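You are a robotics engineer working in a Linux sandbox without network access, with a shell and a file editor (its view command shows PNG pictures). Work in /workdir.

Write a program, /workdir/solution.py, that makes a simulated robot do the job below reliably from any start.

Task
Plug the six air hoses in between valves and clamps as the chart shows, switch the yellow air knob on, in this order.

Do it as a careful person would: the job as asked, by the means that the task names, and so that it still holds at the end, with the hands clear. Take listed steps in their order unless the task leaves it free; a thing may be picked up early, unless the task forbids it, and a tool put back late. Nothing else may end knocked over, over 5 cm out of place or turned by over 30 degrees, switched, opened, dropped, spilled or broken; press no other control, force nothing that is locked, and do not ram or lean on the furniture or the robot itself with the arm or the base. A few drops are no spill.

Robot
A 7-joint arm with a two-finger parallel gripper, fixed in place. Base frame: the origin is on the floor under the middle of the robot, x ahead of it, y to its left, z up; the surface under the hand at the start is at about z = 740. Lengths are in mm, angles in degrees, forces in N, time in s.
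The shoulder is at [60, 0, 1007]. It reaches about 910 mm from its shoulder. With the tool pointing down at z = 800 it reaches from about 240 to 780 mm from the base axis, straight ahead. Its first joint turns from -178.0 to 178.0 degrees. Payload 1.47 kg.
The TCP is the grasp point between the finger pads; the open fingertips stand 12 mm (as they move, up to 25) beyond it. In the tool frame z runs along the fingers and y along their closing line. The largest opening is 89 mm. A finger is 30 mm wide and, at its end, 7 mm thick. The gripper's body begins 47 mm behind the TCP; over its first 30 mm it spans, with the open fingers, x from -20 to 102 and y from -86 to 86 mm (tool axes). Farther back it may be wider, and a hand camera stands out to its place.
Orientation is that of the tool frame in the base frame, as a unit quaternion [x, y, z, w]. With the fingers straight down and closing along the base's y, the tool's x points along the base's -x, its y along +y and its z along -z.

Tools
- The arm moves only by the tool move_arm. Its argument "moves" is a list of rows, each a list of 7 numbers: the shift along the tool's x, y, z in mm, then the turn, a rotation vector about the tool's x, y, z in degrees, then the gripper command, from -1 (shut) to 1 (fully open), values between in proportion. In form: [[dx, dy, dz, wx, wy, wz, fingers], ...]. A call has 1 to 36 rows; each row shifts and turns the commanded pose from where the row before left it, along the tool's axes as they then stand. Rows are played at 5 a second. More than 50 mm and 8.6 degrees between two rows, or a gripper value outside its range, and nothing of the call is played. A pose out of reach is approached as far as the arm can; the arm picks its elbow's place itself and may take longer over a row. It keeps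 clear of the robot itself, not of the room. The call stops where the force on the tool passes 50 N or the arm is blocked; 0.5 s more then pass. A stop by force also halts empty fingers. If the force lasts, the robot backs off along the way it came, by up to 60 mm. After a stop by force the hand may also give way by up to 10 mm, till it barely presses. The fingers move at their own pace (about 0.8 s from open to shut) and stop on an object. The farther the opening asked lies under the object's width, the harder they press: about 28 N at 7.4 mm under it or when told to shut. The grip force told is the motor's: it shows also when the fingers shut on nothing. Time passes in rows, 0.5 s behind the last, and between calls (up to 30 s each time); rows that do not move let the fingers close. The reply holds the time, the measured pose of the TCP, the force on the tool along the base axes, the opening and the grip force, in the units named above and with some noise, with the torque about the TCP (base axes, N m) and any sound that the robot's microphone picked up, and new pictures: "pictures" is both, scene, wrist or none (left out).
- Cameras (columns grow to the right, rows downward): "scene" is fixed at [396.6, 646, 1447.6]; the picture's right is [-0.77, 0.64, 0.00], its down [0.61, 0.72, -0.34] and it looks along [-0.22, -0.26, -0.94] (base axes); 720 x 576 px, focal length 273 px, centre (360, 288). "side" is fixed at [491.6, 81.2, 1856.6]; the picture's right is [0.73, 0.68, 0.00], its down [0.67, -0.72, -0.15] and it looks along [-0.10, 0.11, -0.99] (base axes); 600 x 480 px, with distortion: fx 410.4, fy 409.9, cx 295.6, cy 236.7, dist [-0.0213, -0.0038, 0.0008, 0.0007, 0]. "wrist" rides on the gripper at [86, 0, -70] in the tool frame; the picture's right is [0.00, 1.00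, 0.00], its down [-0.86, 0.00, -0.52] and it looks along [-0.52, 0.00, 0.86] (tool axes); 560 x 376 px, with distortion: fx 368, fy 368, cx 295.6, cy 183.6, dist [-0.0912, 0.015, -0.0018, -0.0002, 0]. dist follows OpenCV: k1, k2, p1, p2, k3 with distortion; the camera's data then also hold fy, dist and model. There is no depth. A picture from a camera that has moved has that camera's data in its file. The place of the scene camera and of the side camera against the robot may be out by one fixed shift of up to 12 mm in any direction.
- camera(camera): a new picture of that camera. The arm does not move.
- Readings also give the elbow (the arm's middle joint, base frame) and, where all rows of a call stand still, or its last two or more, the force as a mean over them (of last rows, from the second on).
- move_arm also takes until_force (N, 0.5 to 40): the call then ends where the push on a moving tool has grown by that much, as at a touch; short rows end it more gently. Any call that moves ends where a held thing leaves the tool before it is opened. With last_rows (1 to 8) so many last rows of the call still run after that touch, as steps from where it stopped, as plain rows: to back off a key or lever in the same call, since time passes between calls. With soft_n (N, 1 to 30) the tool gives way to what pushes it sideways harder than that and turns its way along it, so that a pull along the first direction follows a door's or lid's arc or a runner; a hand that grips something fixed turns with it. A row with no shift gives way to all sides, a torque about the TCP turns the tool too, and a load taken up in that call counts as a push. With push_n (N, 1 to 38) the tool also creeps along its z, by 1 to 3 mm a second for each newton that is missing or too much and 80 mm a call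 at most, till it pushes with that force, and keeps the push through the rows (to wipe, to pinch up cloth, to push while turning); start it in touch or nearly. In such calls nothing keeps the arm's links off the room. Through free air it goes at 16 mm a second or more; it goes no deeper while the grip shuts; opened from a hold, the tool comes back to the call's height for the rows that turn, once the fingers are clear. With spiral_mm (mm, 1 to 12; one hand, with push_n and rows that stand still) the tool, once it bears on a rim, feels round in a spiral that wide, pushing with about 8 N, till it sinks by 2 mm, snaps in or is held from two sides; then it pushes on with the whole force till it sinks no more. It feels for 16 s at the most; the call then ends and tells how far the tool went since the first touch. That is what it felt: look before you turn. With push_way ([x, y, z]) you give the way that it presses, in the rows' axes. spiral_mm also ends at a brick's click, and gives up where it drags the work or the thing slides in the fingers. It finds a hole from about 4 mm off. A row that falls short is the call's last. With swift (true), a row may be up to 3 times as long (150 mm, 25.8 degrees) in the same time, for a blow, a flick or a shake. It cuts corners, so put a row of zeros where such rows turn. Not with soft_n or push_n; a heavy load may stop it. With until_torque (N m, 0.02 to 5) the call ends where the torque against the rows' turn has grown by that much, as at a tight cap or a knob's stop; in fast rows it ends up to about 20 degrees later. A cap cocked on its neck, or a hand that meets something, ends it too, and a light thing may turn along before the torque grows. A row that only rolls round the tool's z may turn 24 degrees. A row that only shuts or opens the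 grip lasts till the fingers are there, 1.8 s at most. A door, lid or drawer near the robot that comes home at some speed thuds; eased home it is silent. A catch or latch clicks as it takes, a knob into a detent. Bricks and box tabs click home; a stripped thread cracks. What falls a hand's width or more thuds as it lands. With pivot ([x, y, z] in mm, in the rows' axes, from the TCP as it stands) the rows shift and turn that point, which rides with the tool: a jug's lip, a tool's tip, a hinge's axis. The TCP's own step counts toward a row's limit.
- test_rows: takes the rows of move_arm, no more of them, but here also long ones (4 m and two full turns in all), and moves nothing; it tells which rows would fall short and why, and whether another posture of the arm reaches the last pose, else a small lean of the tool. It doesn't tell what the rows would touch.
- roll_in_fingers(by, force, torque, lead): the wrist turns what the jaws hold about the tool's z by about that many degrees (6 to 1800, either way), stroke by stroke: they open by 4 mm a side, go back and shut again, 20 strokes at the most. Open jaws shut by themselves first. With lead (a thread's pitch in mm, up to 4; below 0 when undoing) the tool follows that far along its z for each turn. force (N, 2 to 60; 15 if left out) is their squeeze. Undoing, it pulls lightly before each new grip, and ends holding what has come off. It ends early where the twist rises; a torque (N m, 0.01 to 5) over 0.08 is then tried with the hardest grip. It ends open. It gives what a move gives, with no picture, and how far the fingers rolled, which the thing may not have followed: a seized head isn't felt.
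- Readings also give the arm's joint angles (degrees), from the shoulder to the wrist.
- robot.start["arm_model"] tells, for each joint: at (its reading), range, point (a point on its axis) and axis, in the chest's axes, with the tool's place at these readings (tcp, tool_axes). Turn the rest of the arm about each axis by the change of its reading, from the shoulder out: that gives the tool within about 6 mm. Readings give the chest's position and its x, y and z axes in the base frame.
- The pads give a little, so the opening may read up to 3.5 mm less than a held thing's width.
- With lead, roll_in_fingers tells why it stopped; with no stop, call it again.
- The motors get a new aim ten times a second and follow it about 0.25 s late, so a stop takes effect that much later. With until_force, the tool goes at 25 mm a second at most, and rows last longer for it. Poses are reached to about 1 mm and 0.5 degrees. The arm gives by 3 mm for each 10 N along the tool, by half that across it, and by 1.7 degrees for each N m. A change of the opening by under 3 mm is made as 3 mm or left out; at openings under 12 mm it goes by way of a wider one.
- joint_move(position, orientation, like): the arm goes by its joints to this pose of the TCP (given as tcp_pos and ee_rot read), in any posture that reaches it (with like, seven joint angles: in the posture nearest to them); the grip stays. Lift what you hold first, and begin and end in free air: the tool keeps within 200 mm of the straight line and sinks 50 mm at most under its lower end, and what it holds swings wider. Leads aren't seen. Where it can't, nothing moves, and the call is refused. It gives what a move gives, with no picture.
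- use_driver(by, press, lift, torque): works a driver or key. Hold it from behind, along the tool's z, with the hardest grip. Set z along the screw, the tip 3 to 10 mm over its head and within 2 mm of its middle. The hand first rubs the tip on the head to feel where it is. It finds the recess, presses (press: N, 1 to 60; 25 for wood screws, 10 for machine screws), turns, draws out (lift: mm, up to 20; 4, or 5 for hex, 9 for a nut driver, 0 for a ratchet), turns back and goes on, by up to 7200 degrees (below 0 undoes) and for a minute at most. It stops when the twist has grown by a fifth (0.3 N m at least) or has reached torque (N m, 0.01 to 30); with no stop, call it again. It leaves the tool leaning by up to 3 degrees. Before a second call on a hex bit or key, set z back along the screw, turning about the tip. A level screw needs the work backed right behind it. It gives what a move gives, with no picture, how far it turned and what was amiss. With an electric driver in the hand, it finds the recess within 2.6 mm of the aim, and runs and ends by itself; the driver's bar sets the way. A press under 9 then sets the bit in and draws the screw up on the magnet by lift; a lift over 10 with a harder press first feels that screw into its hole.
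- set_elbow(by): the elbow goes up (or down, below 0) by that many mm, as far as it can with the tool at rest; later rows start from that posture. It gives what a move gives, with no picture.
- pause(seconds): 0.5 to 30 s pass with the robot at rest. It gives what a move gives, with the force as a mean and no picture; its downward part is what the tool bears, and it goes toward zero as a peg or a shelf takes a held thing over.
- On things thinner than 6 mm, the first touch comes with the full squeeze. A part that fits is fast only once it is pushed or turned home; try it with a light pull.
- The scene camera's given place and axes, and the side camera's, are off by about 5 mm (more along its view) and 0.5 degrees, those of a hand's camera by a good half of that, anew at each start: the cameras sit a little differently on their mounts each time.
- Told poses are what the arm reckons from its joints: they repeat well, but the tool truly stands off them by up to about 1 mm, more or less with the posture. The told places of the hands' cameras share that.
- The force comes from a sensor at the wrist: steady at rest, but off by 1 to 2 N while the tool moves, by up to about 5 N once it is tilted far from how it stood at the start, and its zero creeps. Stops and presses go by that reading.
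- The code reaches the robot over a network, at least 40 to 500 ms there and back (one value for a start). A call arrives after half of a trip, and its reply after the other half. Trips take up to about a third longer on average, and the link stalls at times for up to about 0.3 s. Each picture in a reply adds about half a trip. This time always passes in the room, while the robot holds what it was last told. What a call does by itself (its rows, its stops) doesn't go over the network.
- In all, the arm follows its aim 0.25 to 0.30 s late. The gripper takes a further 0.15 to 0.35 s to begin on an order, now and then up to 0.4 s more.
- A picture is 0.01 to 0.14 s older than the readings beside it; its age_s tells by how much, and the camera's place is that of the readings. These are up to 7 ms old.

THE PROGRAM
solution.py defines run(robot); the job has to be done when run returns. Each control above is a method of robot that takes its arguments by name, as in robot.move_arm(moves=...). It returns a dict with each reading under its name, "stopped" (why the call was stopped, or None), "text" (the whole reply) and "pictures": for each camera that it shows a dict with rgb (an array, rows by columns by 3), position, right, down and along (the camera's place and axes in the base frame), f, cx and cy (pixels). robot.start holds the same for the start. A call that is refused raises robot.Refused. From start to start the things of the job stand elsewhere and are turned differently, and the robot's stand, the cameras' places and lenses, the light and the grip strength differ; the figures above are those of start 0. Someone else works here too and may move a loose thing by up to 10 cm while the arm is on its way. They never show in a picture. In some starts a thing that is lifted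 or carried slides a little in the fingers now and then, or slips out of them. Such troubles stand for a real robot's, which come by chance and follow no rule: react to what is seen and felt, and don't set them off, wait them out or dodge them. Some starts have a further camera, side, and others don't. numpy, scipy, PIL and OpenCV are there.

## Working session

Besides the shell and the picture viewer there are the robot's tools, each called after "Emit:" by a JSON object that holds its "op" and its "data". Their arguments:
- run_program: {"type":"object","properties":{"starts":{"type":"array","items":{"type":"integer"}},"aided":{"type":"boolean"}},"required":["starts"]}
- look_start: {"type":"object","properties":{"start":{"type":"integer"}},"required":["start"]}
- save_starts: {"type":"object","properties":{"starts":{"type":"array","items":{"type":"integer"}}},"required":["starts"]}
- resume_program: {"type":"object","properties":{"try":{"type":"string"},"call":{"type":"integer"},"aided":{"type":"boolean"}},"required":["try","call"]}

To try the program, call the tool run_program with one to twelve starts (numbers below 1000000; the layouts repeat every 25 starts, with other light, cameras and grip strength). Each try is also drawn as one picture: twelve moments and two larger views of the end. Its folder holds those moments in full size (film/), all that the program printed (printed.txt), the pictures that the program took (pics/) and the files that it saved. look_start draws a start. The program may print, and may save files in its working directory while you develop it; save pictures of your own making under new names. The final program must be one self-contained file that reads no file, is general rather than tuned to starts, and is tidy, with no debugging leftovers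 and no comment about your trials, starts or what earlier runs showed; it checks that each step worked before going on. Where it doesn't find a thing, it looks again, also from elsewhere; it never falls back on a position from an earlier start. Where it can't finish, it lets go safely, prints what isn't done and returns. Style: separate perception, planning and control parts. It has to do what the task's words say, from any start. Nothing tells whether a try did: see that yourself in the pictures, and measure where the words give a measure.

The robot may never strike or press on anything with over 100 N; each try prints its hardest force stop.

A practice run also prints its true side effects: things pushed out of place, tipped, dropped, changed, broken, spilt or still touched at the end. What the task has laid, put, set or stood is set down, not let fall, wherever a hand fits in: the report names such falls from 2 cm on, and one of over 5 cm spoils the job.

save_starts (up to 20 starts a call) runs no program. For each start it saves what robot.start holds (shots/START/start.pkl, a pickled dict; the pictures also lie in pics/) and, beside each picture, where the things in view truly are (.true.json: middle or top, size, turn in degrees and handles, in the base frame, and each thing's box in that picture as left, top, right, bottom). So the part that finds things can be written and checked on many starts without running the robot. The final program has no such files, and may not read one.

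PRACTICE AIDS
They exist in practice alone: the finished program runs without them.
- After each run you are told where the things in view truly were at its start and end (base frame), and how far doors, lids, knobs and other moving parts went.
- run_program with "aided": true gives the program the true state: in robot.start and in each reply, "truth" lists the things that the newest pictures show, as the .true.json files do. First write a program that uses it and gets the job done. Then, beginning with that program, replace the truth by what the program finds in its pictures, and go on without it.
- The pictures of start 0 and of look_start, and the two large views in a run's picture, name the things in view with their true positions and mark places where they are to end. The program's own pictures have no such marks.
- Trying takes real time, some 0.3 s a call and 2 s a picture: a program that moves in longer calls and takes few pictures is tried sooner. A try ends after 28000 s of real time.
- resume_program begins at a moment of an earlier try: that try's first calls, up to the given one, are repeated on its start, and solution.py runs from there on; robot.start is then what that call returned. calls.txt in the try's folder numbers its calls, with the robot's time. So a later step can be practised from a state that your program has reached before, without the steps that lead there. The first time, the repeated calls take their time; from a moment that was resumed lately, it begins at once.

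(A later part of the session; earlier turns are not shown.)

```bash
cd /workdir; cat src/d_postures.py
```

```text
# =================================================================================================
# Planning
# =================================================================================================

FURNITURE = [(BENCH_FRONT, 600, -1000, 1000, 0, BENCH_Z), (470, 900, -1000, 1000, 0, 2000),
             (-1500, 900, 820, 1200, 0, 2000)]
ARCH_TOP = 995.0


@lru_cache(maxsize=None)
def hand_points(gap, spacing):
    """Points on the fingers and on the rest of the hand, in the tool frame."""
    return box_points(finger_boxes(gap), spacing / 2), box_points(body_boxes(gap), spacing)


def plug_beads(plug):
    """Balls that fill a plug, as rows of x, y, z and radius."""
    return np.column_stack([plug.at(np.array([-19.0, -12, -4, 4, 12, 20])), [5, 7, 7, 8, 4, 3]])


def hose_beads(line):
    points = along_line(line, np.arange(0, len(line) - 0.9, 0.5))
    return np.column_stack([points, np.full(len(points), HOSE_RADIUS)])


def arch_beads(plug, other):
    """Balls along the likely arch of a hose between two plugs, wider where it is less sure."""
    t = np.linspace(0, 1, 41)[:, None]
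    weights = np.hstack([(1 - t) ** 3, 3 * t * (1 - t) ** 2, 3 * t ** 2 * (1 - t), t ** 3])
    stations = -PLUG_TIP - np.outer(np.arange(20.0, 300, 8), [0, 1])
    lines = weights @ np.hstack([plug.at(stations), other.at(stations[:, ::-1])])
    lengths = np.cumsum(np.linalg.norm(np.diff(lines, axis=1, prepend=lines[:, :1]), axis=2), 1)
    best = np.abs(lengths[:, -1] - HOSE_LENGTH).argmin()
    even = np.interp(t[:, 0] * lengths[best, -1], lengths[best], np.arange(len(t)))
    return np.column_stack([along_line(lines[best], even), HOSE_RADIUS + 40 * np.minimum(t, 1 - t)])


def leaning(pose):
    """The level direction in which the fingers lean."""
    return unit(pose.R[:, 2] * [1, 1, 0])


def backed_off(pose, by=70.0):
    return pose.shifted(-by * pose.R[:, 2])


def densified(poses, step=60.0, spin=15.0):
    """The poses with so many between them that no step is longer or turns farther."""
    dense = [poses[0]]
    for a, b in zip(poses, poses[1:]):
        count = int(np.ceil(max(distance(a.p, b.p) / step, np.linalg.norm(a.turn_to(b)) / spin)))
        dense += [a.towards(b, k / count) for k in range(1, count + 1)]
    return dense


class Room:
    """What the arm has to keep clear of."""

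    def __init__(self, panel, cameras):
        self.panel, self.cameras = panel, np.array(cameras)
        self.seated = set()
        self.arches = {}
        self.loose_arches = {}

    def place(self, u, v, z):
        return self.panel.to_world(np.array([u, v, z], float))

    def way(self, angle, tilt=90.0):
        """A direction that leans from straight down towards an angle in the panel's frame."""
        return (np.sin(np.radians(tilt)) * self.panel.R @ heading(angle)
                - np.cos(np.radians(tilt)) * UP)

    def seated_plug(self, port):
        return Plug(self.panel.to_world(PORTS[port]) + SEATED_HEIGHT * UP, -UP)

    def seat_first(self, port, loose):
        """Note a hose with one plug in a port and the other loose."""
        self.seated.add(port)
        self.loose_arches[port] = arch_beads(self.seated_plug(port), loose)

    def seat_second(self, first, port):
        self.seated.add(port)
        del self.loose_arches[first]
        self.arches[first, port] = arch_beads(self.seated_plug(first), self.seated_plug(port))

    def unseat(self, port):
        self.seated.remove(port)
        self.loose_arches.pop(port, None)
        for ports in [ports for ports in self.arches if port in ports]:
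            del self.arches[ports]
            self.seat_first(ports[ports[0] == port], self.seated_plug(port))

    def furniture_distance(self, points):
        local = self.panel.to_local(points)
        u, v, z = np.moveaxis(local, -1, 0)
        chart = np.maximum.reduce([0.95 * (CHART_FOOT + 0.3 * (z - BENCH_Z) - u), z - 1040,
                                   -220 - v, v - 420])
        cameras = distance(points[..., None, :], self.cameras).min(axis=-1) - 50
        return np.minimum.reduce([box_distance(local, FURNITURE), chart, cameras])

    def solid_distance(self, points):
        plugs = [(u - 7, u + 7, v - 7, v + 7, 700, z + SEATED_HEIGHT + PLUG_TIP)
                 for u, v, z in (PORTS[port] for port in self.seated)]
        gaps = self.furniture_distance(points)
        local = self.panel.to_local(points)
        low = local[..., 2] < 840
        gaps[low] = np.minimum(gaps[low], box_distance(local[low], PANEL_PARTS + plugs))
        return gaps

    def open_distance(self, points):
        """The distance from the furniture and from all space that the panel's hoses may take."""
        spaces = [(-110, 180, -150, 150, 700, 900 if self.seated else 830)]
        for beads in [*self.arches.values(), *self.loose_arches.values()]:
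            local = self.panel.to_local(beads[:, :3])
            (u, v, _), (far_u, far_v, _) = local.min(axis=0) - 35, local.max(axis=0) + 35
            spaces.append((u, far_u, v, far_v, 700, ARCH_TOP))
        return np.minimum(self.furniture_distance(points),
                          box_distance(self.panel.to_local(points), spaces))

    def brushing(self, poses, gap, beads=()):
        """For each pose, how much the hand brushes hoses; infinite where it meets a solid."""
        p, R = np.array([pose.p for pose in poses])[:, None], np.array([pose.R for pose in poses])
        fingers, body = (self.solid_distance(p + points @ np.swapaxes(R, 1, 2)).min(axis=1)
                         for points in hand_points(gap, 16))
        beads = np.vstack([np.reshape(beads, (-1, 4)), *self.arches.values()])
        apart = box_distance((beads[:, :3] - p) @ R, finger_boxes(gap) + body_boxes(gap))
        closeness = np.clip(1 - apart / (2 * beads[:, 3] + 4), 0, 1.5).max(axis=1, initial=0)
        return np.where((fingers > 2.5) & (body > 5), 200 * closeness ** 2, np.inf)

    def pressing(self, plug, other):
        """How far the hose between two plugs would have to press down those that are in."""
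        beads = np.vstack([arch_beads(plug, other), plug_beads(other)])[:, None]
        under = np.vstack([np.empty((0, 4)), *self.arches.values()])
        over = ramp(distance(beads[..., :2], under[:, :2]), 22 + under[:, 3], 8)
        return (over * (under[:, 2] + 2 * HOSE_RADIUS - beads[..., 2])).max(initial=0)

    def above(self, pose):
        """A pose raised into open air, and drawn towards the robot as far as its reach demands."""
        outline = pose.to_world(np.vstack(hand_points(FULL_GAP, 200)))
        for inward in (0, 30, 60, 90, 120):
            shifts = np.outer(np.arange(0.0, 400, 20), UP) - inward * heading(bearing(pose.p))
            clear = self.open_distance(outline + shifts[:, None]).min(axis=1) > 20
            high = pose.shifted(shifts[clear.argmax() if clear.any() else -1])
            if len(inverse_kinematics(high)) > 25:
                break
        return high

    def way_out(self, pose):
        """From a pose at a plug, back along the fingers and then up into open air."""
        out = backed_off(pose)
        return [out, self.above(out)]

    def reach_cost(self, pose):
        q = inverse_kinematics(pose)
        q = q[::len(q) // 40 + 1]
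        return posture_cost(q[self.arm_clearance(q) > 0]).min(initial=np.inf)

    def arm_clearance(self, q):
        """How far the links keep from the room, and the hand from the robot itself."""
        origins, axes = link_frames(q)
        upper = segment_points(origins[..., 0, :], origins[..., 3, :], 4)
        crook = origins[..., 3, :] + axes[..., 3, :, 0] * LINK_A[4]
        fore = segment_points(crook, origins[..., 4, :], 5)
        flange = origins[..., 6, :] - axes[..., 6, :, 2] * LINK_D[6]
        wrist = np.stack([origins[..., 4, :], flange], axis=-2)
        links = np.concatenate([upper[..., 1:, :], fore, wrist], axis=-2)
        corners = np.array([[0, 0, 0], [0, 0, -80], [0, 0, -150], [80, 0, -82.0]])
        hand = origins[..., 6:, :] + corners @ np.swapaxes(axes[..., 6, :, :], -1, -2)
        column = np.broadcast_to(segment_points(SHOULDER - 330 * UP, SHOULDER, 5),
                                 upper.shape[:-2] + (5, 3))
        trunk = np.concatenate([column, upper], axis=-2)
        outer = np.concatenate([hand, wrist], axis=-2)
        return np.minimum.reduce([
            self.furniture_distance(links).min(axis=-1) - 70,
            distance(np.concatenate([links, hand], axis=-2)[..., :2], MAST).min(axis=-1) - 140,
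            distance(outer[..., None, :], trunk[..., None, :, :]).min(axis=(-1, -2)) - 140,
            distance(hand[..., None, :], fore[..., None, :, :]).min(axis=(-1, -2)) - 95])

    def air_around(self, q, held=None):
        """How far arm and hand keep from everything, and the hose of a held plug if there is one.

        That hose also has to hang over the bench.
        """
        origins, axes = link_frames(q)
        tcp, R = origins[..., 6, :], axes[..., 6, :, :]
        outline = np.vstack(hand_points(FULL_GAP, 200)) @ np.swapaxes(R, -1, -2)
        gaps = [self.open_distance(tcp[..., None, :] + outline).min(axis=-1) - 10,
                self.arm_clearance(q)]
        if held is not None:
            end = tcp - (280 + 100 * R[..., 2, :] @ held.axis)[..., None] * UP
            gaps += [self.open_distance(end), self.panel.to_local(end)[..., 0] - BENCH_FRONT]
        return np.minimum.reduce(gaps)


def posture_cost(q):
    """Low for a posture with the elbow up, the wrist bent the usual way and no joint near a limit."""
    elbow = link_frames(q)[0][..., 3, 2]
    return (2 * np.maximum(25 - joint_margin(q), 0) + 60 * ramp(q[..., 5], 25, -15)
            + 0.3 * np.maximum(SHOULDER[2] + 150 - elbow, 0)
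            + 0.2 * np.maximum(np.abs(q[..., 2]) - 70, 0))


def travel(q, other):
    return np.abs(q - other).max(axis=-1) + 0.3 * np.abs(q - other).sum(axis=-1)


def best_posture(room, poses, near):
    """The posture for the first pose from which the arm follows all: (cost, first, last) or None."""
    q = inverse_kinematics(poses[0])
    q = q[room.arm_clearance(q) > 0]
    if not len(q):
        return None
    effort = 0.15 * travel(q, near)
    order = np.argsort(effort + posture_cost(q))[:120]
    chosen = order[::max(len(order) // 30, 1)]
    trail, kept = track(q[chosen], densified(poses))
    kept &= (room.arm_clearance(trail) > 0).all(axis=0)
    jerk = np.abs(np.diff(trail, axis=0, prepend=trail[:1])).max(axis=(0, 2))
    cost = effort[chosen] + posture_cost(trail).max(axis=0) + np.maximum(jerk - 20, 0)
    best = np.where(kept & (jerk < 50), cost, np.inf).argmin()
    return (cost[best], trail[0, best], trail[-1, best]) if kept[best] and jerk[best] < 50 else None


def plan_route(room, start, goal, held=None):
    """Postures that lead through open air to the goal, also for a held plug's hose; or None."""
    least = np.clip(room.air_around(np.array([start, goal]), held).min(), -15, 0) - 3

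    @lru_cache(maxsize=None)
    def passable(a, b):
        path = segment_points(stops[a], stops[b], 26)[1:-1]
        return room.air_around(path, held).min() > least

    chance = np.random.default_rng(0)
    vias = (start + chance.uniform(0, 1, (900, 1)) * (goal - start)
            + chance.normal(0, 1, (900, 7)) * chance.choice([8, 16, 30, 50], (900, 1)))
    vias = vias[(joint_margin(vias) > 5) & (room.air_around(vias, held) > 15)]
    stops = np.vstack([start, goal, vias[:200]])
    places = link_frames(stops)[0][:, 6]
    costs = 20 + travel(stops[:, None], stops) + 0.1 * distance(places[:, None], places)
    for _ in range(300):
        lengths, before = dijkstra(costs, indices=1, return_predecessors=True)
        if not np.isfinite(lengths[0]):
            break
        route = [0]
        while route[-1] != 1:
            route.append(before[route[-1]])
        blocked = [step for step in zip(route, route[1:]) if not passable(*step)]
        if not blocked:
            return list(stops[route[1:]])
        for a, b in blocked:
            costs[a, b] = costs[b, a] = np.inf
    return None


def swings_wide(start, goal):
    """Whether the tool strays far from the straight line between two postures."""
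    path = link_frames(segment_points(start, goal, 15))[0][:, 6]
    line = segment_points(path[0], path[-1], 40)
    return (distance(path[:, None], line).min(axis=1).max() > 160
            or path[:, 2].min() < line[:, 2].min() - 35 or np.abs(goal - start).max() > 150)


def looking_pose(target, way, reach, down):
    """The tool's pose with its camera looking this way at a target; down is the picture's."""
    way = unit(way)
    right = unit(np.cross(down, way))
    R = np.column_stack([right, np.cross(way, right), way]) @ LENS_AXES
    return Pose(target - reach * way - R @ LENS_PLACE, Rotation.from_matrix(R).as_matrix())


def best_viewpoints(room, poses, near):
    """The postures for those of some (penalty, pose) that lie in open air, the easiest first."""
    options = []
    for penalty, pose in sorted(poses, key=lambda pair: pair[0]):
        if len(options) > 2 and penalty > min(cost for cost, _ in options) - 25:
            break
        found = best_posture(room, [pose], near)
        if found and room.air_around(found[1]) > 0:
            options.append((penalty + found[0], found[1]))
    return [posture for _, posture in sorted(options, key=lambda option: option[0])]


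def side_views(room, place, earlier, reach):
    """Poses to see a plug near a place from a new side and past the panel's parts: (penalty, pose)."""
    spots = place + np.array([15 * heading(angle) - depth * UP
                              for angle in range(0, 360, 60) for depth in (0, 12)])
    spots = spots[box_distance(room.panel.to_local(spots), PANEL_PARTS) > 0]
    poses = []
    for angle, tilt in itertools.product(range(-140, 141, 20), (30, 42, 54)):
        way = room.way(angle, tilt)
        eye = place - reach * way
        hidden = box_range(room.panel, PANEL_PARTS, eye, unit(spots - eye)) < distance(spots, eye)
        apart = [angle_between(way, view.eye.R[:, 2]) for view in earlier]
        penalty = (15 * hidden.sum() + abs(tilt - 50) + 4 * max(50 - min(apart, default=50), 0)
                   + 2 * max(max(apart, default=0) - 90, 0))
        poses += [(penalty, looking_pose(place, way, reach, room.way(angle + roll)))
                  for roll in (0, 70, -70)]
    return poses
```

```bash
cd /workdir; cat src/e_plans.py
```

```text
def grip_for(slant, depth):
    """A plug as it lies in the fingers, slanting towards the camera's side.

    One corner of the fingertips reaches past the plug's axis by the depth; the other stays behind
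    the collar's face, so that it clears the port.
    """
    s, c = np.sin(np.radians(slant)), np.cos(np.radians(slant))
    axis, under = np.array([s, 0, c]), np.array([-c, 0, s])
    corner = np.array([-15.0, 0, fingertip_z(PLUG_WIDTH)])
    return Plug(corner - depth * under - (3.5 - 30 * s) * axis, axis)


BENCH_GRIP = grip_for(36, 6.5)
FIRM_GRIP = grip_for(36, 11)
LOOSE_END_GRIPS = [(0.0, FIRM_GRIP), (4.0, grip_for(30, 11)), (4.0, grip_for(42, 11)),
                   (15.0, BENCH_GRIP)]
OPENING = 28.0
TWIST = 7.0
LIFT = 330.0
HEADINGS = range(0, 360, 15)
OWN_LEG = 12
SLACK_SPAN = 250.0
HANGING_ANGLE = 63.0


def holding_pose(grip, plug, forward):
    """The tool's pose that has a plug in this grip, with the fingers leaning forward past it."""
    def axes(axis, beyond):
        beyond = unit(beyond - (beyond @ axis) * axis)
        return np.column_stack([axis, beyond, np.cross(axis, beyond)])

    R = axes(plug.axis, forward) @ axes(grip.axis, UP).T
    return Pose(plug.centre - R @ grip.centre, R)


def finger_room(pose, opening, beads):
    """How far the open fingers keep from the beads on their way down to a pose."""
    points = np.stack([pose.raised(height).to_local(beads[:, :3]) for height in (0, 6)])
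    return (box_distance(points, finger_boxes(opening)) - beads[:, 3]).min()


def tangle_cost(hose):
    """How badly a hose may catch on others when it is lifted by its first plug.

    It comes free best when it lies on top nearest to its bend, and the crossed leg trails. Its own
    other leg stays hooked over the lifted one if it lies across that.
    """
    own = 90.0 * (hose.hooked > 0)
    if not hose.crossed:
        return own
    middle = len(hose.line) // 2
    above = min(hose.crossed, key=lambda crossing: abs(crossing[0] - middle))[1]
    if all(clearly > 0 for _, clearly in hose.crossed):
        return own + 5.0
    held_leg = np.mean([place for place, _ in hose.crossed]) < middle
    return own + 20.0 + 200.0 * (above < 0) + 100.0 * held_leg


@dataclass
class Take:
    """A way to take a hose and lift it."""
    hose: Hose
    pose: Pose
    opening: float
    width: float
    from_bench: bool = True
    port: tuple = None
    top: Pose = None
    posture: np.ndarray = None

    def lead_in(self, room):
        hover = backed_off(self.pose, 50).raised(15 * self.from_bench)
        return [room.above(hover.raised(30)), hover]


def plan_lift(room, take, near):
    """Add to a take where it lifts the hose, and the posture; returns its cost and last posture."""
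    if not np.isfinite(room.brushing([take.pose.raised(3)], take.opening)[0]):
        return None
    u, v, _ = room.panel.to_local((take.hose.line[0] + take.hose.line.mean(axis=0)) / 2)
    heights = [LIFT] if take.from_bench else [LIFT + 170, LIFT + 80, LIFT]
    for height, inward in itertools.product(heights, (0, 60, 120)):
        over = room.place(max(u, -90), v, take.pose.p[2] + height)
        take.top = Pose(over - inward * heading(bearing(over)), take.pose.R)
        found = best_posture(room, take.lead_in(room) + [take.pose, take.pose.raised(80), take.top],
                             near)
        if found:
            take.posture = found[1]
            return found[0] + 0.1 * inward, found[2]
    return None


def plan_pick(room, ends, beads, near):
    """The best of some (cost, hose) to take by its first plug in the grip for plugging; or None."""
    options = []
    for cost, hose in ends:
        take = Take(hose, holding_pose(BENCH_GRIP, hose.plugs[0], -UP), OPENING, PLUG_WIDTH)
        if (hose.untwisted and tangle_cost(hose) < 10 and finger_room(take.pose, OPENING, beads) > 1
                and (lift := plan_lift(room, take, near))):
            options.append((cost + lift[0] + tangle_cost(hose), take))
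    return min(options, key=lambda option: option[0])[1] if options else None


def pinch_pose(spot, towards, lean, bench):
    """Fingers round a spot, just over the bench, leaning this way with the camera on top."""
    s, c = np.sin(np.radians(lean)), np.cos(np.radians(lean))
    x, z = c * towards + s * UP, s * towards - c * UP
    height = spot[2] - bench - 1
    inward = min(15.0, height / (2 * s + 1e-6))
    held = [inward - 15, 0, fingertip_z(PLUG_WIDTH) - (height - inward * s) / c]
    R = np.column_stack([x, np.cross(z, x), z])
    return Pose(spot - R @ held, R)


def pinch_options(room, hose, beads):
    """Ways to take a hose by its first plug or leg: (cost, take, the plug if the leg were stiff)."""
    plug, bench = hose.plugs[0], room.panel.p[2] + BENCH_Z
    spots = [(0.0, plug.at(-8), plug, PLUG_WIDTH)]
    for k in (3, 5, 7, 10, 13, 17):
        along = unit(hose.line[k - 1] - hose.line[k + 1])
        ahead = PLUG_TIP + k * HOSE_LENGTH / (len(hose.line) - 1)
        spots.append((25.0 + k, hose.line[k], Plug(hose.line[k] + ahead * along, along),
                      2 * HOSE_RADIUS))
    options = []
    for (cost, spot, stiff, width), skew, sense, lean in itertools.product(
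            spots, (0, -20, 20, -35, 35), (1, -1), (0, 20, 35)):
        take = Take(hose, pinch_pose(spot, turn(UP, skew) @ stiff.axis * sense, lean, bench),
                    width + 11 + 0.45 * abs(skew), width)
        if (lean or not skew) and finger_room(take.pose, take.opening, beads) > 1:
            options.append((cost + 0.6 * abs(skew) + 0.2 * lean, take, stiff))
    return options


def stub_hose(plug, side=1):
    """A hose of which only one plug is known."""
    return Hose((plug,), plug.at(np.linspace(-PLUG_TIP, -50, 5)), side)


def stray_options(room, plug):
    """Ways to pinch a plug that lies or stands anyhow, or its hose: (cost, take, plug)."""
    hose, options = stub_hose(plug), []
    leans = [(0, 0)] + list(itertools.product((20, 35, 50), HEADINGS[::2]))
    for (cost, station, width), (lean, angle), flip, aside in itertools.product(
            ((0, -9, PLUG_WIDTH), (25, -32, 2 * HOSE_RADIUS)), leans, (1, -1), (-9, 0, 9)):
        z = room.way(angle, lean)
        y = flip * unit(np.cross(z, plug.axis))
        R = np.column_stack([np.cross(y, z), y, z])
        pose = Pose(plug.at(station) - R @ [aside, 0, fingertip_z(width) - 6], R)
        if abs(z @ plug.axis) < 0.87 and abs(y[2]) < 0.4:
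            options.append((cost + 0.3 * lean + abs(aside), Take(hose, pose, width + 12, width, False)))
    return [(cost + brushed, take, plug) for cost, take in options if np.isfinite(
        brushed := room.brushing([take.pose.raised(1.5), backed_off(take.pose, 30)], take.opening).max())]


# How a hose comes to lie when it is lowered by a plug: along that plug, and towards the other leg.
LAID_HOSE = along_line(np.array([[25.0, 0], [-100, 0], [-160, 10], [-185, 45], [-160, 80],
                                 [-100, 95], [25, 115]]), np.arange(0, 6.01, 0.1))


def laid_line(plug, side):
    angle = bearing(plug.axis)
    return plug.centre + LAID_HOSE @ [heading(angle), heading(angle + 90 * side)]


def laying_places(room, hose, half, others):
    """Where to lay a hose's first plug so that it is easy to pick: (cost, plug), best first."""
    places = []
    for u, v, off in itertools.product(range(-100, 151, 25), range(225, 551, 25),
                                       (0, 20, -20, 40, -40, 60, -60, 80, -80)):
        centre = room.place(u, half * v, LYING_Z)
        plug = Plug(centre, heading(bearing(centre - SHOULDER) + off))
        line = laid_line(plug, hose.side)
        local = room.panel.to_local(line)
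        if (local[:, 0].min() < BENCH_FRONT + 10 or local[-1, 0] < BENCH_FRONT + 60
                or room.open_distance(line + 40 * UP).min() < 30):
            continue
        apart = distance(line[:, None], others[:, :3]).min(axis=1, initial=100.0)
        if apart[:7].min() > 26:
            cost = (1.5 * np.sum(apart < 15) + 25 * (apart[-3:].min() < 30) + 0.15 * abs(off)
                    + 0.1 * abs(distance(centre[:2], SHOULDER[:2]) - 520))
            places.append((cost, plug))
    return sorted(places, key=lambda place: place[0])


def plan_laying(room, take, stiff, places, near):
    """How the hand sets down the plug of a take: (cost, poses, posture) or None.

    A hose that may hang askew is drawn sideways on the way, or it could stay standing as a loop.
    """
    grip = stiff.to_local(take.pose)
    for cost, plug in places[:200:4]:
        down, pick = (holding_pose(hold, plug, -UP) for hold in (grip, BENCH_GRIP))
        if take.from_bench:
            swing = turn(UP, bearing(plug.axis) - bearing(stiff.axis))
            down = take.pose.turned(swing, stiff.centre).shifted(plug.centre - stiff.centre)
        lowest = down.to_world(hand_points(take.width, 200)[0])[:, 2].min()
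        down = down.raised(room.panel.p[2] + BENCH_Z + 1 - lowest)
        over = down.shifted(60 * take.hose.side * np.cross(UP, plug.axis) * (not take.hose.untwisted))
        way = [over.raised(LIFT), over.raised(70), down.raised(30), down]
        if room.reach_cost(way[0]) + room.reach_cost(pick) < 70 and np.isfinite(
                room.brushing([way[1], down.raised(3), pick.raised(3)], OPENING).sum()):
            found = best_posture(room, way, near)
            if found and best_posture(room, [pick, pick.raised(LIFT)], near):
                return cost + found[0], way, found[1]
    return None


def plan_fetch(room, options, beads, half, near):
    """The best of some (cost, take, plug) to lay a hose on a half of the bench where it can be picked.

    Returns the take, and the poses and the posture for laying it down; or None.
    """
    plans, places = [], {}
    for cost, take, stiff in sorted(options, key=lambda option: option[0]):
        if plans and (len(plans) > 3 or cost > min(plan[0] for plan in plans) - 30):
            break
        lift = plan_lift(room, take, near)
        if lift is None:
            continue
        if id(take.hose) not in places:
            own = bench_beads([take.hose], take.hose.plugs)
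            others = beads[distance(beads[:, None], own).min(axis=1) > 0.1]
            places[id(take.hose)] = laying_places(room, take.hose, half, others)
        laying = plan_laying(room, take, stiff, places[id(take.hose)], lift[1])
        if laying:
            plans.append((cost + lift[0] + laying[0], take, *laying[1:]))
    return min(plans, key=lambda plan: plan[0])[1:] if plans else None


def bench_beads(hoses, plugs):
    return np.vstack([np.empty((0, 4))] + [hose_beads(hose.line) for hose in hoses]
                     + [plug_beads(plug) for plug in plugs])


def approach_costs(room, poses, beads=()):
    """For each pose at a plug, the cost of getting there and away again."""
    costs = room.brushing([pose.raised(2) for pose in poses], OPENING, beads)
    for k in np.nonzero(costs < 300)[0]:
        way = densified([poses[k], *room.way_out(poses[k])], 45)
        costs[k] = (max(costs[k], *room.brushing(way[1:], OPENING, beads))
                    + max(room.reach_cost(way[0]), room.reach_cost(way[-1])) / 2)
    return costs


def seating_options(room, grip, port, first=None):
    """Ways to put a plug into a port, given the hose's first port if that is in: (cost, pose)."""
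    plug = room.seated_plug(port)
    own = arch_beads(room.seated_plug(first), plug)[:-OWN_LEG] if first else ()
    poses = [holding_pose(grip, plug, room.way(angle)) for angle in HEADINGS]
    twisted = sum(room.brushing([pose.turned(turn(UP, angle), plug.centre).raised(2)
                                 for pose in poses], PLUG_WIDTH) for angle in (TWIST, -TWIST))
    costs = approach_costs(room, poses, own)
    return [(cost, pose) for cost, other, pose in zip(costs, twisted, poses)
            if np.isfinite(cost + other)]


def second_seatings(room, first, port, grips=LOOSE_END_GRIPS):
    """A hose's second port, and for each grip the ways to put its plug in."""
    return port, [(grip, [(cost + extra, seat)
                          for cost, seat in seating_options(room, grip, port, first)])
                  for extra, grip in grips]


def unplugging_options(room, port):
    """Ways to take a hose by its plug in a port: (cost, take, plug).

    It will lie down flat if the fingers close in the plane of its arch.
    """
    plug, arch = room.seated_plug(port), room.loose_arches[port]
    poses = [holding_pose(FIRM_GRIP, plug, room.way(angle)) for angle in HEADINGS]
    options = []
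    for cost, pose in zip(approach_costs(room, poses, arch[OWN_LEG:]), poses):
        off = wrapped(bearing(pose.R[:, 2]) - bearing(arch[-1, :3] - plug.centre))
        take = Take(stub_hose(plug, 1 if off > 0 else -1), pose, OPENING, PLUG_WIDTH, False, port)
        if np.isfinite(cost):
            options.append((cost + abs(abs(off) - 80), take, plug))
    return options


def carrying_ways(room, plug, first, port):
    """The best ways round a hose's first port for its second plug: {angle swept: [(cost, places)]}."""
    anchor = room.seated_plug(first)
    ends = np.array([plug.centre, room.seated_plug(port).centre]) - anchor.centre
    start, shares, ways = bearing(ends[0]), np.linspace(0, 1, 13), {}
    short = wrapped(bearing(ends[1]) - start)
    sweeps = [sweep for sweep in (short, short - 360 * np.sign(short)) if abs(sweep) < 230]
    for sweep, out, up in itertools.product(sweeps, (0, 35, 70, -35), (55, 110, 170, 230)):
        radii = np.linspace(*np.hypot(*ends.T[:2]), len(shares)) + out * np.sin(np.pi * shares)
        if not out or 55 < radii[len(radii) // 2] <= radii.max() < 225:
            heights = np.sqrt(np.clip(SLACK_SPAN ** 2 - radii ** 2, 55 ** 2, up ** 2))
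            places = [anchor.centre + radius * heading(start + share * sweep) + height * UP
                      for share, radius, height in zip(shares, radii, heights)]
            pressed = max(room.pressing(anchor, Plug(place, -UP)) for place in places)
            cost = 0.7 * pressed + 0.1 * (abs(out) + up) + 0.2 * abs(sweep)
            ways.setdefault(sweep, []).append((cost, places))
    return {sweep: sorted(found, key=lambda way: way[0])[:6] for sweep, found in ways.items()}


@dataclass(eq=False)
class Transfer:
    """A way to bring a hose's loose plug to its port."""
    cost: float
    grip: Plug
    take: Pose
    seat: Pose
    places: list
    yaws: tuple
    posture: np.ndarray = None

    def path(self):
        carry = [holding_pose(self.grip, Plug(place, -UP), heading(yaw))
                 for place, yaw in zip(self.places, np.linspace(*self.yaws, len(self.places)))]
        return [self.take, *carry, self.seat]


def transfer_options(room, plug, first, grip, seatings, ways):
    """Transfers in one grip, in groups that differ only in their way through the air.

    Twisting the hose or turning the hand far costs extra.
    """
    own = arch_beads(room.seated_plug(first), plug)[:-OWN_LEG]
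    tilt = turn(np.cross(-UP, plug.axis), angle_between(-UP, plug.axis))
    takes = [holding_pose(grip, plug, tilt @ heading(yaw)) for yaw in HEADINGS]
    groups = []
    for cost, take, yaw in zip(approach_costs(room, takes, own), takes, HEADINGS):
        for (extra, seat), sweep in itertools.product(seatings, ways):
            twist = wrapped(bearing(seat.R[:, 2]) - yaw - sweep)
            total = cost + extra + 0.2 * max(abs(twist) - 45, 0) + 0.1 * abs(sweep + twist)
            if np.isfinite(total):
                groups.append([Transfer(total + detour, grip, take, seat, places,
                                        (yaw, yaw + sweep + twist)) for detour, places in ways[sweep]])
    return groups


def plan_transfer(room, plug, first, seatings, near, limit=600.0, patience=60):
    """The best transfer for a loose plug, given the port and each grip's seatings; or None."""
    port, by_grip = seatings
    ways, best = carrying_ways(room, plug, first, port), None
    groups = [group for grip, seats in by_grip
              for group in transfer_options(room, plug, first, grip, seats, ways)]
    for group in sorted(groups, key=lambda group: group[0].cost)[:patience]:
        if group[0].cost + 20 > limit:
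            break
        for option in group:
            brushed = room.brushing(densified(option.path(), 60)[1:-1], PLUG_WIDTH).max()
            option.cost += brushed
            if brushed < 5:
                break
        option = min(group[:group.index(option) + 1], key=lambda other: other.cost)
        path = room.way_out(option.take)[::-1] + option.path() + room.way_out(option.seat)
        found = best_posture(room, path, near) if option.cost + 20 < limit else None
        if found and option.cost + found[0] / 3 < limit:
            option.cost, option.posture = option.cost + found[0] / 3, found[1]
            best, limit = option, option.cost
    return best


@dataclass
class Placing:
    """A way to put in a hose's first plug.

    The hose comes down a little aside, so that its free plug touches open ground and is then
    dragged to where it stands.
    """
    cost: float
    ports: tuple
    seat: Pose
    aside: np.ndarray
    landing: Plug
    posture: np.ndarray = None

    def way_in(self, room):
        over = self.seat.shifted(self.aside)
        return [room.above(over.raised(360)), over.raised(240), over.raised(70), self.seat.raised(50)]


def landing_cost(room, spots):
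    """How likely a plug that comes down at one of these spots is to be out of the hand's reach."""
    u, v, _ = room.panel.to_local(spots).T
    tall = [box for box in PANEL_PARTS if box[5] > 760] + [CLAMP_ROW]
    space = np.minimum.reduce([box_distance(np.column_stack([u, v, 0 * u + 765]), tall),
                               u - BENCH_FRONT, CHART_FOOT - u])
    return 250 * ramp(space, 34, 0).mean()


def placing_for(room, ports, seat, side):
    """The placing that goes with a way to seat the first plug and the side on which the hose hangs."""
    held, angle = room.seated_plug(ports[0]), bearing(seat.R[:, 2]) - side * HANGING_ANGLE
    spots = np.array([held.centre + reach * heading(angle + off)
                      for reach in (66, 54, 78) for off in (0, -22, 22)])
    cost, off = min((landing_cost(room, spots + 18 * heading(angle + off)) + 0.1 * abs(off), off)
                    for off in (0, 45, -45, 90, -90))
    u, v, _ = room.panel.to_local(spots[0] + 18 * heading(angle + off))
    floor = 750 if box_distance(np.array([u, v, 745]), PANEL_PARTS[:1]) < 0 else BENCH_Z
    placing = Placing(cost, ports, seat, 32 * heading(angle + off),
                      Plug(room.place(u, v, floor + PLUG_TIP), -UP))
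    placing.cost += (room.brushing(densified(placing.way_in(room)[1:], 50), PLUG_WIDTH).max()
                     + 0.5 * room.pressing(held, placing.landing))
    return placing


def plan_placings(room, ports, near):
    """The best placing for each side (1 or -1) on which the hose may lie when it is picked."""
    options, seconds, best = [], {}, {}
    for order in (ports, ports[::-1]):
        seconds[order] = second_seatings(room, *order, LOOSE_END_GRIPS[:1])
        for (cost, seat), side in itertools.product(
                seating_options(room, BENCH_GRIP, order[0]), (1, -1)):
            placing = placing_for(room, order, seat, side)
            placing.cost += cost
            options.append((side, placing))
    for side, placing in sorted(options, key=lambda option: option[1].cost)[:24]:
        limit = min([other.cost + 80 * (its != side) for its, other in best.items()], default=500)
        path = placing.way_in(room) + [placing.seat] + room.way_out(placing.seat)
        if placing.cost + 50 < limit and (found := best_posture(room, path, near)):
            rest = plan_transfer(room, placing.landing, placing.ports[0], seconds[placing.ports],
                                 found[2], limit - placing.cost, 15)
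            if rest:
                placing.cost, placing.posture = placing.cost + rest.cost, found[1]
                best[side] = placing
    return best


def plan_order(chart):
    """The pairs of ports by the hoses' names, in an order that keeps the later ports within reach.

    The middle clamp comes first, and a blue hose before the longer red one that arches past it.
    """
    links = sorted(chart.items(), key=lambda link: (abs(CLAMPS[link[1]]), -CLAMPS[link[1]]))
    return {f"the {colour} hose {valve}-{clamp}": ((valve, colour), (clamp, colour))
            for group in (links[:2], links[2:]) for colour in ("blue", "red")
            for valve, clamp in group}


def plan_exits(room, pose, opening):
    """Ways from a plug into open air that differ in where they rise, the clearest first."""
    exits = []
    for back, aside in itertools.product((70, 120, 170), (0, 40, -40)):
        out = backed_off(pose, back).shifted(aside * pose.R[:, 1])
        way = [backed_off(pose, 40), out, room.above(out)]
        cost = (room.brushing(densified(way, 45), opening).max() + room.reach_cost(out) / 2
                + 0.3 * (back + abs(aside)))
        exits.append((cost, way))
    return [way for cost, way in sorted(exits, key=lambda way: way[0]) if np.isfinite(cost)]


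def plan_knob(room, angle, near):
    """Poses that hold the knob's handle and turn it from an angle to on: (poses, posture) or None."""
    top, options = room.panel.to_world(KNOB), []
    for flip, lean in itertools.product((0, 180), (0, 15, -15, 30, -30)):
        upright = pinch_pose(top - 7 * UP, room.way(angle + flip), 0, top[2] - 15)
        hold = upright.turned(turn(upright.R[:, 1], lean), top - 7 * UP)
        poses = [hold.turned(turn(UP, part), top) for part in np.linspace(0, 93 - angle, 8)]
        ends = [room.above(pose.raised(40)) for pose in (poses[0], poses[-1])]
        brushed = room.brushing([pose.raised(z) for pose in poses for z in (25, 80)], OPENING).max()
        found = best_posture(room, [ends[0], *poses, ends[1]], near)
        if found:
            options.append((brushed + 0.3 * abs(lean) + found[0], poses, found[1]))
    return min(options, key=lambda option: option[0])[1:] if options else None
```

```bash
cd /workdir; cat src/f_control.py
```

```text
# =================================================================================================
# Control
# =================================================================================================

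# Rounds of places at which a plug feels for its port: (along the fingers' lean, aside).
PROBES = (((1.5, 0), (4.5, 0), (-1.5, 0)),
          ((0, 0), (3, 0), (7, 0), (-4, 0), (1.5, 2.5), (1.5, -2.5)),
          ((1.5, 0), (5, 2), (5, -2), (-2, 2), (-2, -2), (10, 0), (-7, 0)))


class Setback(Exception):
    """A step did not work."""


class Refusal(Setback):
    """The arm cannot get to a posture from where it is."""


class DeadEnd(Setback):
    """Trying the same step again would not help."""


class Arm:
    """Moves the hand, keeps the latest readings and takes the wrist camera's pictures."""

    def __init__(self, robot):
        self.robot = robot
        self.mount, self.white, self.panel = np.zeros(6), np.ones(3), None
        self.sounds = ""
        self.note(robot.start)
        self.opening, self.tare = self.gap, self.force

    def note(self, reply):
        self.reply = reply
        self.pose = Pose(np.array(reply["tcp_pos"], float),
                         Rotation.from_quat(reply["ee_rot"]).as_matrix())
        self.joints = np.array(reply["joint angles"], float)
        self.force = np.array(reply["contact_force"], float)
        self.gap = float(reply["finger_gap"])
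        self.sounds += str(reply.get("heard") or "")

    def heard(self, sound):
        """Whether there was such a sound since this was last asked."""
        before, self.sounds = self.sounds, self.sounds.replace(sound, "")
        return before != self.sounds

    @property
    def holding(self):
        return self.opening == 0 and self.gap > 2

    def rows(self, poses, step, spin):
        path = densified([self.pose] + poses, step, spin)
        grip = float(np.clip(2 * self.opening / FULL_GAP - 1, -1, 1))
        return [[*a.to_local(b.p).tolist(), *(a.turn_to(b) @ a.R).tolist(), grip]
                for a, b in zip(path, path[1:])] or [[0.0] * 6 + [grip]]

    def play(self, poses, step=40.0, spin=8.0, **options):
        """Move through poses; tell whether the arm was stopped on the way."""
        rows = self.rows(poses, step, spin)
        for first in range(0, len(rows), 36):
            self.note(self.robot.move_arm(moves=rows[first:first + 36], **options))
            if self.reply["stopped"]:
                return True
        return False

    def go(self, *poses, step=40.0, spin=8.0, opening=None, **options):
        """Move through poses, which nothing should hinder."""
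        self.opening = self.opening if opening is None else opening
        if self.play(list(poses), step, spin, **options):
            raise Setback(f"the arm was stopped: {self.reply['stopped']}")
        missed = np.linalg.norm(self.pose.turn_to(poses[-1]))
        if distance(self.pose.p, poses[-1].p) > 10 or missed > 4:
            raise Setback("the arm fell short")

    def creep(self, *poses):
        """Move through poses near the hoses, so gently that catching on one pulls no plug out."""
        self.go(*poses, step=20, spin=6, until_force=6)

    def feel(self, pose, force, step=2.0):
        """Move towards a pose till the tool meets a force; tell whether it did."""
        return self.play([pose], step, until_force=force)

    def set_fingers(self, opening):
        self.opening = opening
        self.play([])

    def wait(self, seconds):
        self.note(self.robot.pause(seconds=seconds))

    def swing(self, posture, splits=3):
        """Go to a posture by the joints, in parts where the whole is too much."""
        origins, axes = link_frames(posture)
        if not (splits and swings_wide(self.joints, posture)):
            try:
                self.note(self.robot.joint_move(
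                    position=origins[6].tolist(), like=posture.tolist(),
                    orientation=Rotation.from_matrix(axes[6]).as_quat().tolist()))
            except self.robot.Refused as refusal:
                if not splits:
                    raise Refusal(f"a joint move was refused: {refusal}") from refusal
            else:
                if self.reply["stopped"]:
                    raise Setback(f"the arm was stopped: {self.reply['stopped']}")
                return
        self.swing((self.joints + posture) / 2, splits - 1)
        self.swing(posture, splits - 1)

    def travel_to(self, room, posture, held=None):
        route = (plan_route(room, self.joints, posture, held)
                 or plan_route(room, self.joints, posture))
        if route is None:
            raise Refusal("no way through open air")
        for via in route:
            self.swing(via)

    def shut_on(self, width):
        """Shut the fingers, and check that they hold something this wide."""
        self.set_fingers(0.0)
        if not width - 3.6 < self.gap < width + 3:
            raise Setback(f"the fingers shut to {self.gap:.0f} mm instead of {width:.0f} mm")

    def reach_round(self, pose):
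        """Bring the open fingers round something, gently."""
        if distance(self.pose.p, pose.p) > 35:
            self.go(self.pose.towards(pose, 1 - 30 / distance(self.pose.p, pose.p)), step=15)
        self.feel(pose, 4, step=4)
        if distance(self.pose.p, pose.p) > 4:
            raise Setback("the fingers met something")

    def settle_on_bench(self, pose):
        """Lower the fingers round something till they almost touch the bench.

        Returns how much higher than expected the thing lies.
        """
        self.go(pose.raised(14))
        self.feel(pose.raised(-4), 3)
        height = self.pose.p[2] - pose.p[2]
        if height > 2.5:
            raise Setback("the fingers came down on something")
        self.go(pose.raised(height + 1.2))
        return height + 2.5

    def touch_port(self, seat, along, aside):
        """Touch a port lightly with the held plug; returns how far the hand stays over its seat."""
        aim = seat.shifted(along * leaning(seat) + aside * seat.R[:, 1])
        self.go(self.pose.raised(max(aim.p[2] + 16 - self.pose.p[2], 0)), aim.raised(17), step=15)
        self.tare = self.force
        self.feel(aim.raised(9), 3, step=0.5)
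        return self.pose.p[2] - aim.p[2]

    def enter_port(self, seat, port):
        """Find the port's hole by light touches, and work the plug into it.

        A hard touch beside the hole would swivel the plug between the pads.
        """
        self.go(seat.raised(24), step=15)
        for offsets in PROBES:
            heights = {}
            for offset in offsets:
                heights[offset] = self.touch_port(seat, *offset)
                if heights[offset] < max(11.5, max(heights.values()) - 1.6):
                    break
            deepest = min(heights, key=heights.get)
            if heights[deepest] < heights[offset] - 0.2:
                self.touch_port(seat, *deepest)
            self.bear(4, self.pose)
            for along, push, about in ((0, 5, None), (0, 8, None), (0, 9, port), (-2, 9, port),
                                       (2, 9, port)):
                self.bear(push, seat.shifted(along * leaning(seat)), about)
                if self.pose.p[2] - seat.p[2] < 8.5:
                    return
            self.ease()
        raise Setback("the plug did not find its port")

    def bear(self, push, seat, about=None):
        """Step towards pushing down with a force, and twist to and fro about a point.

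        The hand gives way along its closing line. Across that it keeps over the seat, since the
        plug could swivel between the pads.
        """
        force, forward, side = self.force - self.tare, leaning(seat), seat.R[:, 1]
        shift = (0.25 * (force @ side) * side - np.clip(0.6 * (push - force[2]), -5, 5) * UP
                 + (0.1 * force + 0.7 * (seat.p - self.pose.p)) @ forward * forward)
        aim = Pose(self.pose.p + shift, seat.R)
        twists = [] if about is None else [TWIST, -TWIST, 0]
        self.play([aim] + [aim.turned(turn(UP, angle), about) for angle in twists], spin=4)

    def push_home(self, seat, port):
        """Press the plug ever harder, twisting it so that it does not bind; tell if it snapped in."""
        self.heard("snap")
        self.bear(10, seat)
        for along, push in ((0, 16), (0, 19), (-2, 17), (2, 17), (0, 22), (-3.5, 19), (3.5, 19),
                            (0, 25)):
            for about in (None, port):
                self.bear(push, seat.shifted(along * leaning(seat)), about)
                if self.heard("snap"):
                    return True
        return False

    def ease(self):
        """Take the push off the held plug."""
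        for _ in range(3):
            if abs(self.force[2] - self.tare[2]) > 4:
                self.bear(2, self.pose)

    def holds_fast(self):
        """Try the held plug with a light pull."""
        low = self.pose
        self.feel(low.raised(7), 4, step=0.7)
        fast = self.pose.p[2] - low.p[2] < 5.5
        self.go(low, step=2)
        return fast

    def pull_out(self, port):
        """Draw the held plug out of its port."""
        seat, self.tare = self.pose, self.force
        for pull, about in itertools.product((10, 14, 18, 22, 26), (None, None, port)):
            self.bear(-pull, seat, about)
            if self.heard("pop") or self.pose.p[2] - seat.p[2] > 12:
                return
        self.ease()
        raise Setback("the plug did not come out")

    def look(self):
        reply = self.robot.camera(camera="wrist")
        self.sounds += str(reply.get("heard") or "")
        view = View(reply["pictures"]["wrist"], self.pose, self.gap)
        view.correct(self.mount, self.white, self.panel)
        return view
```

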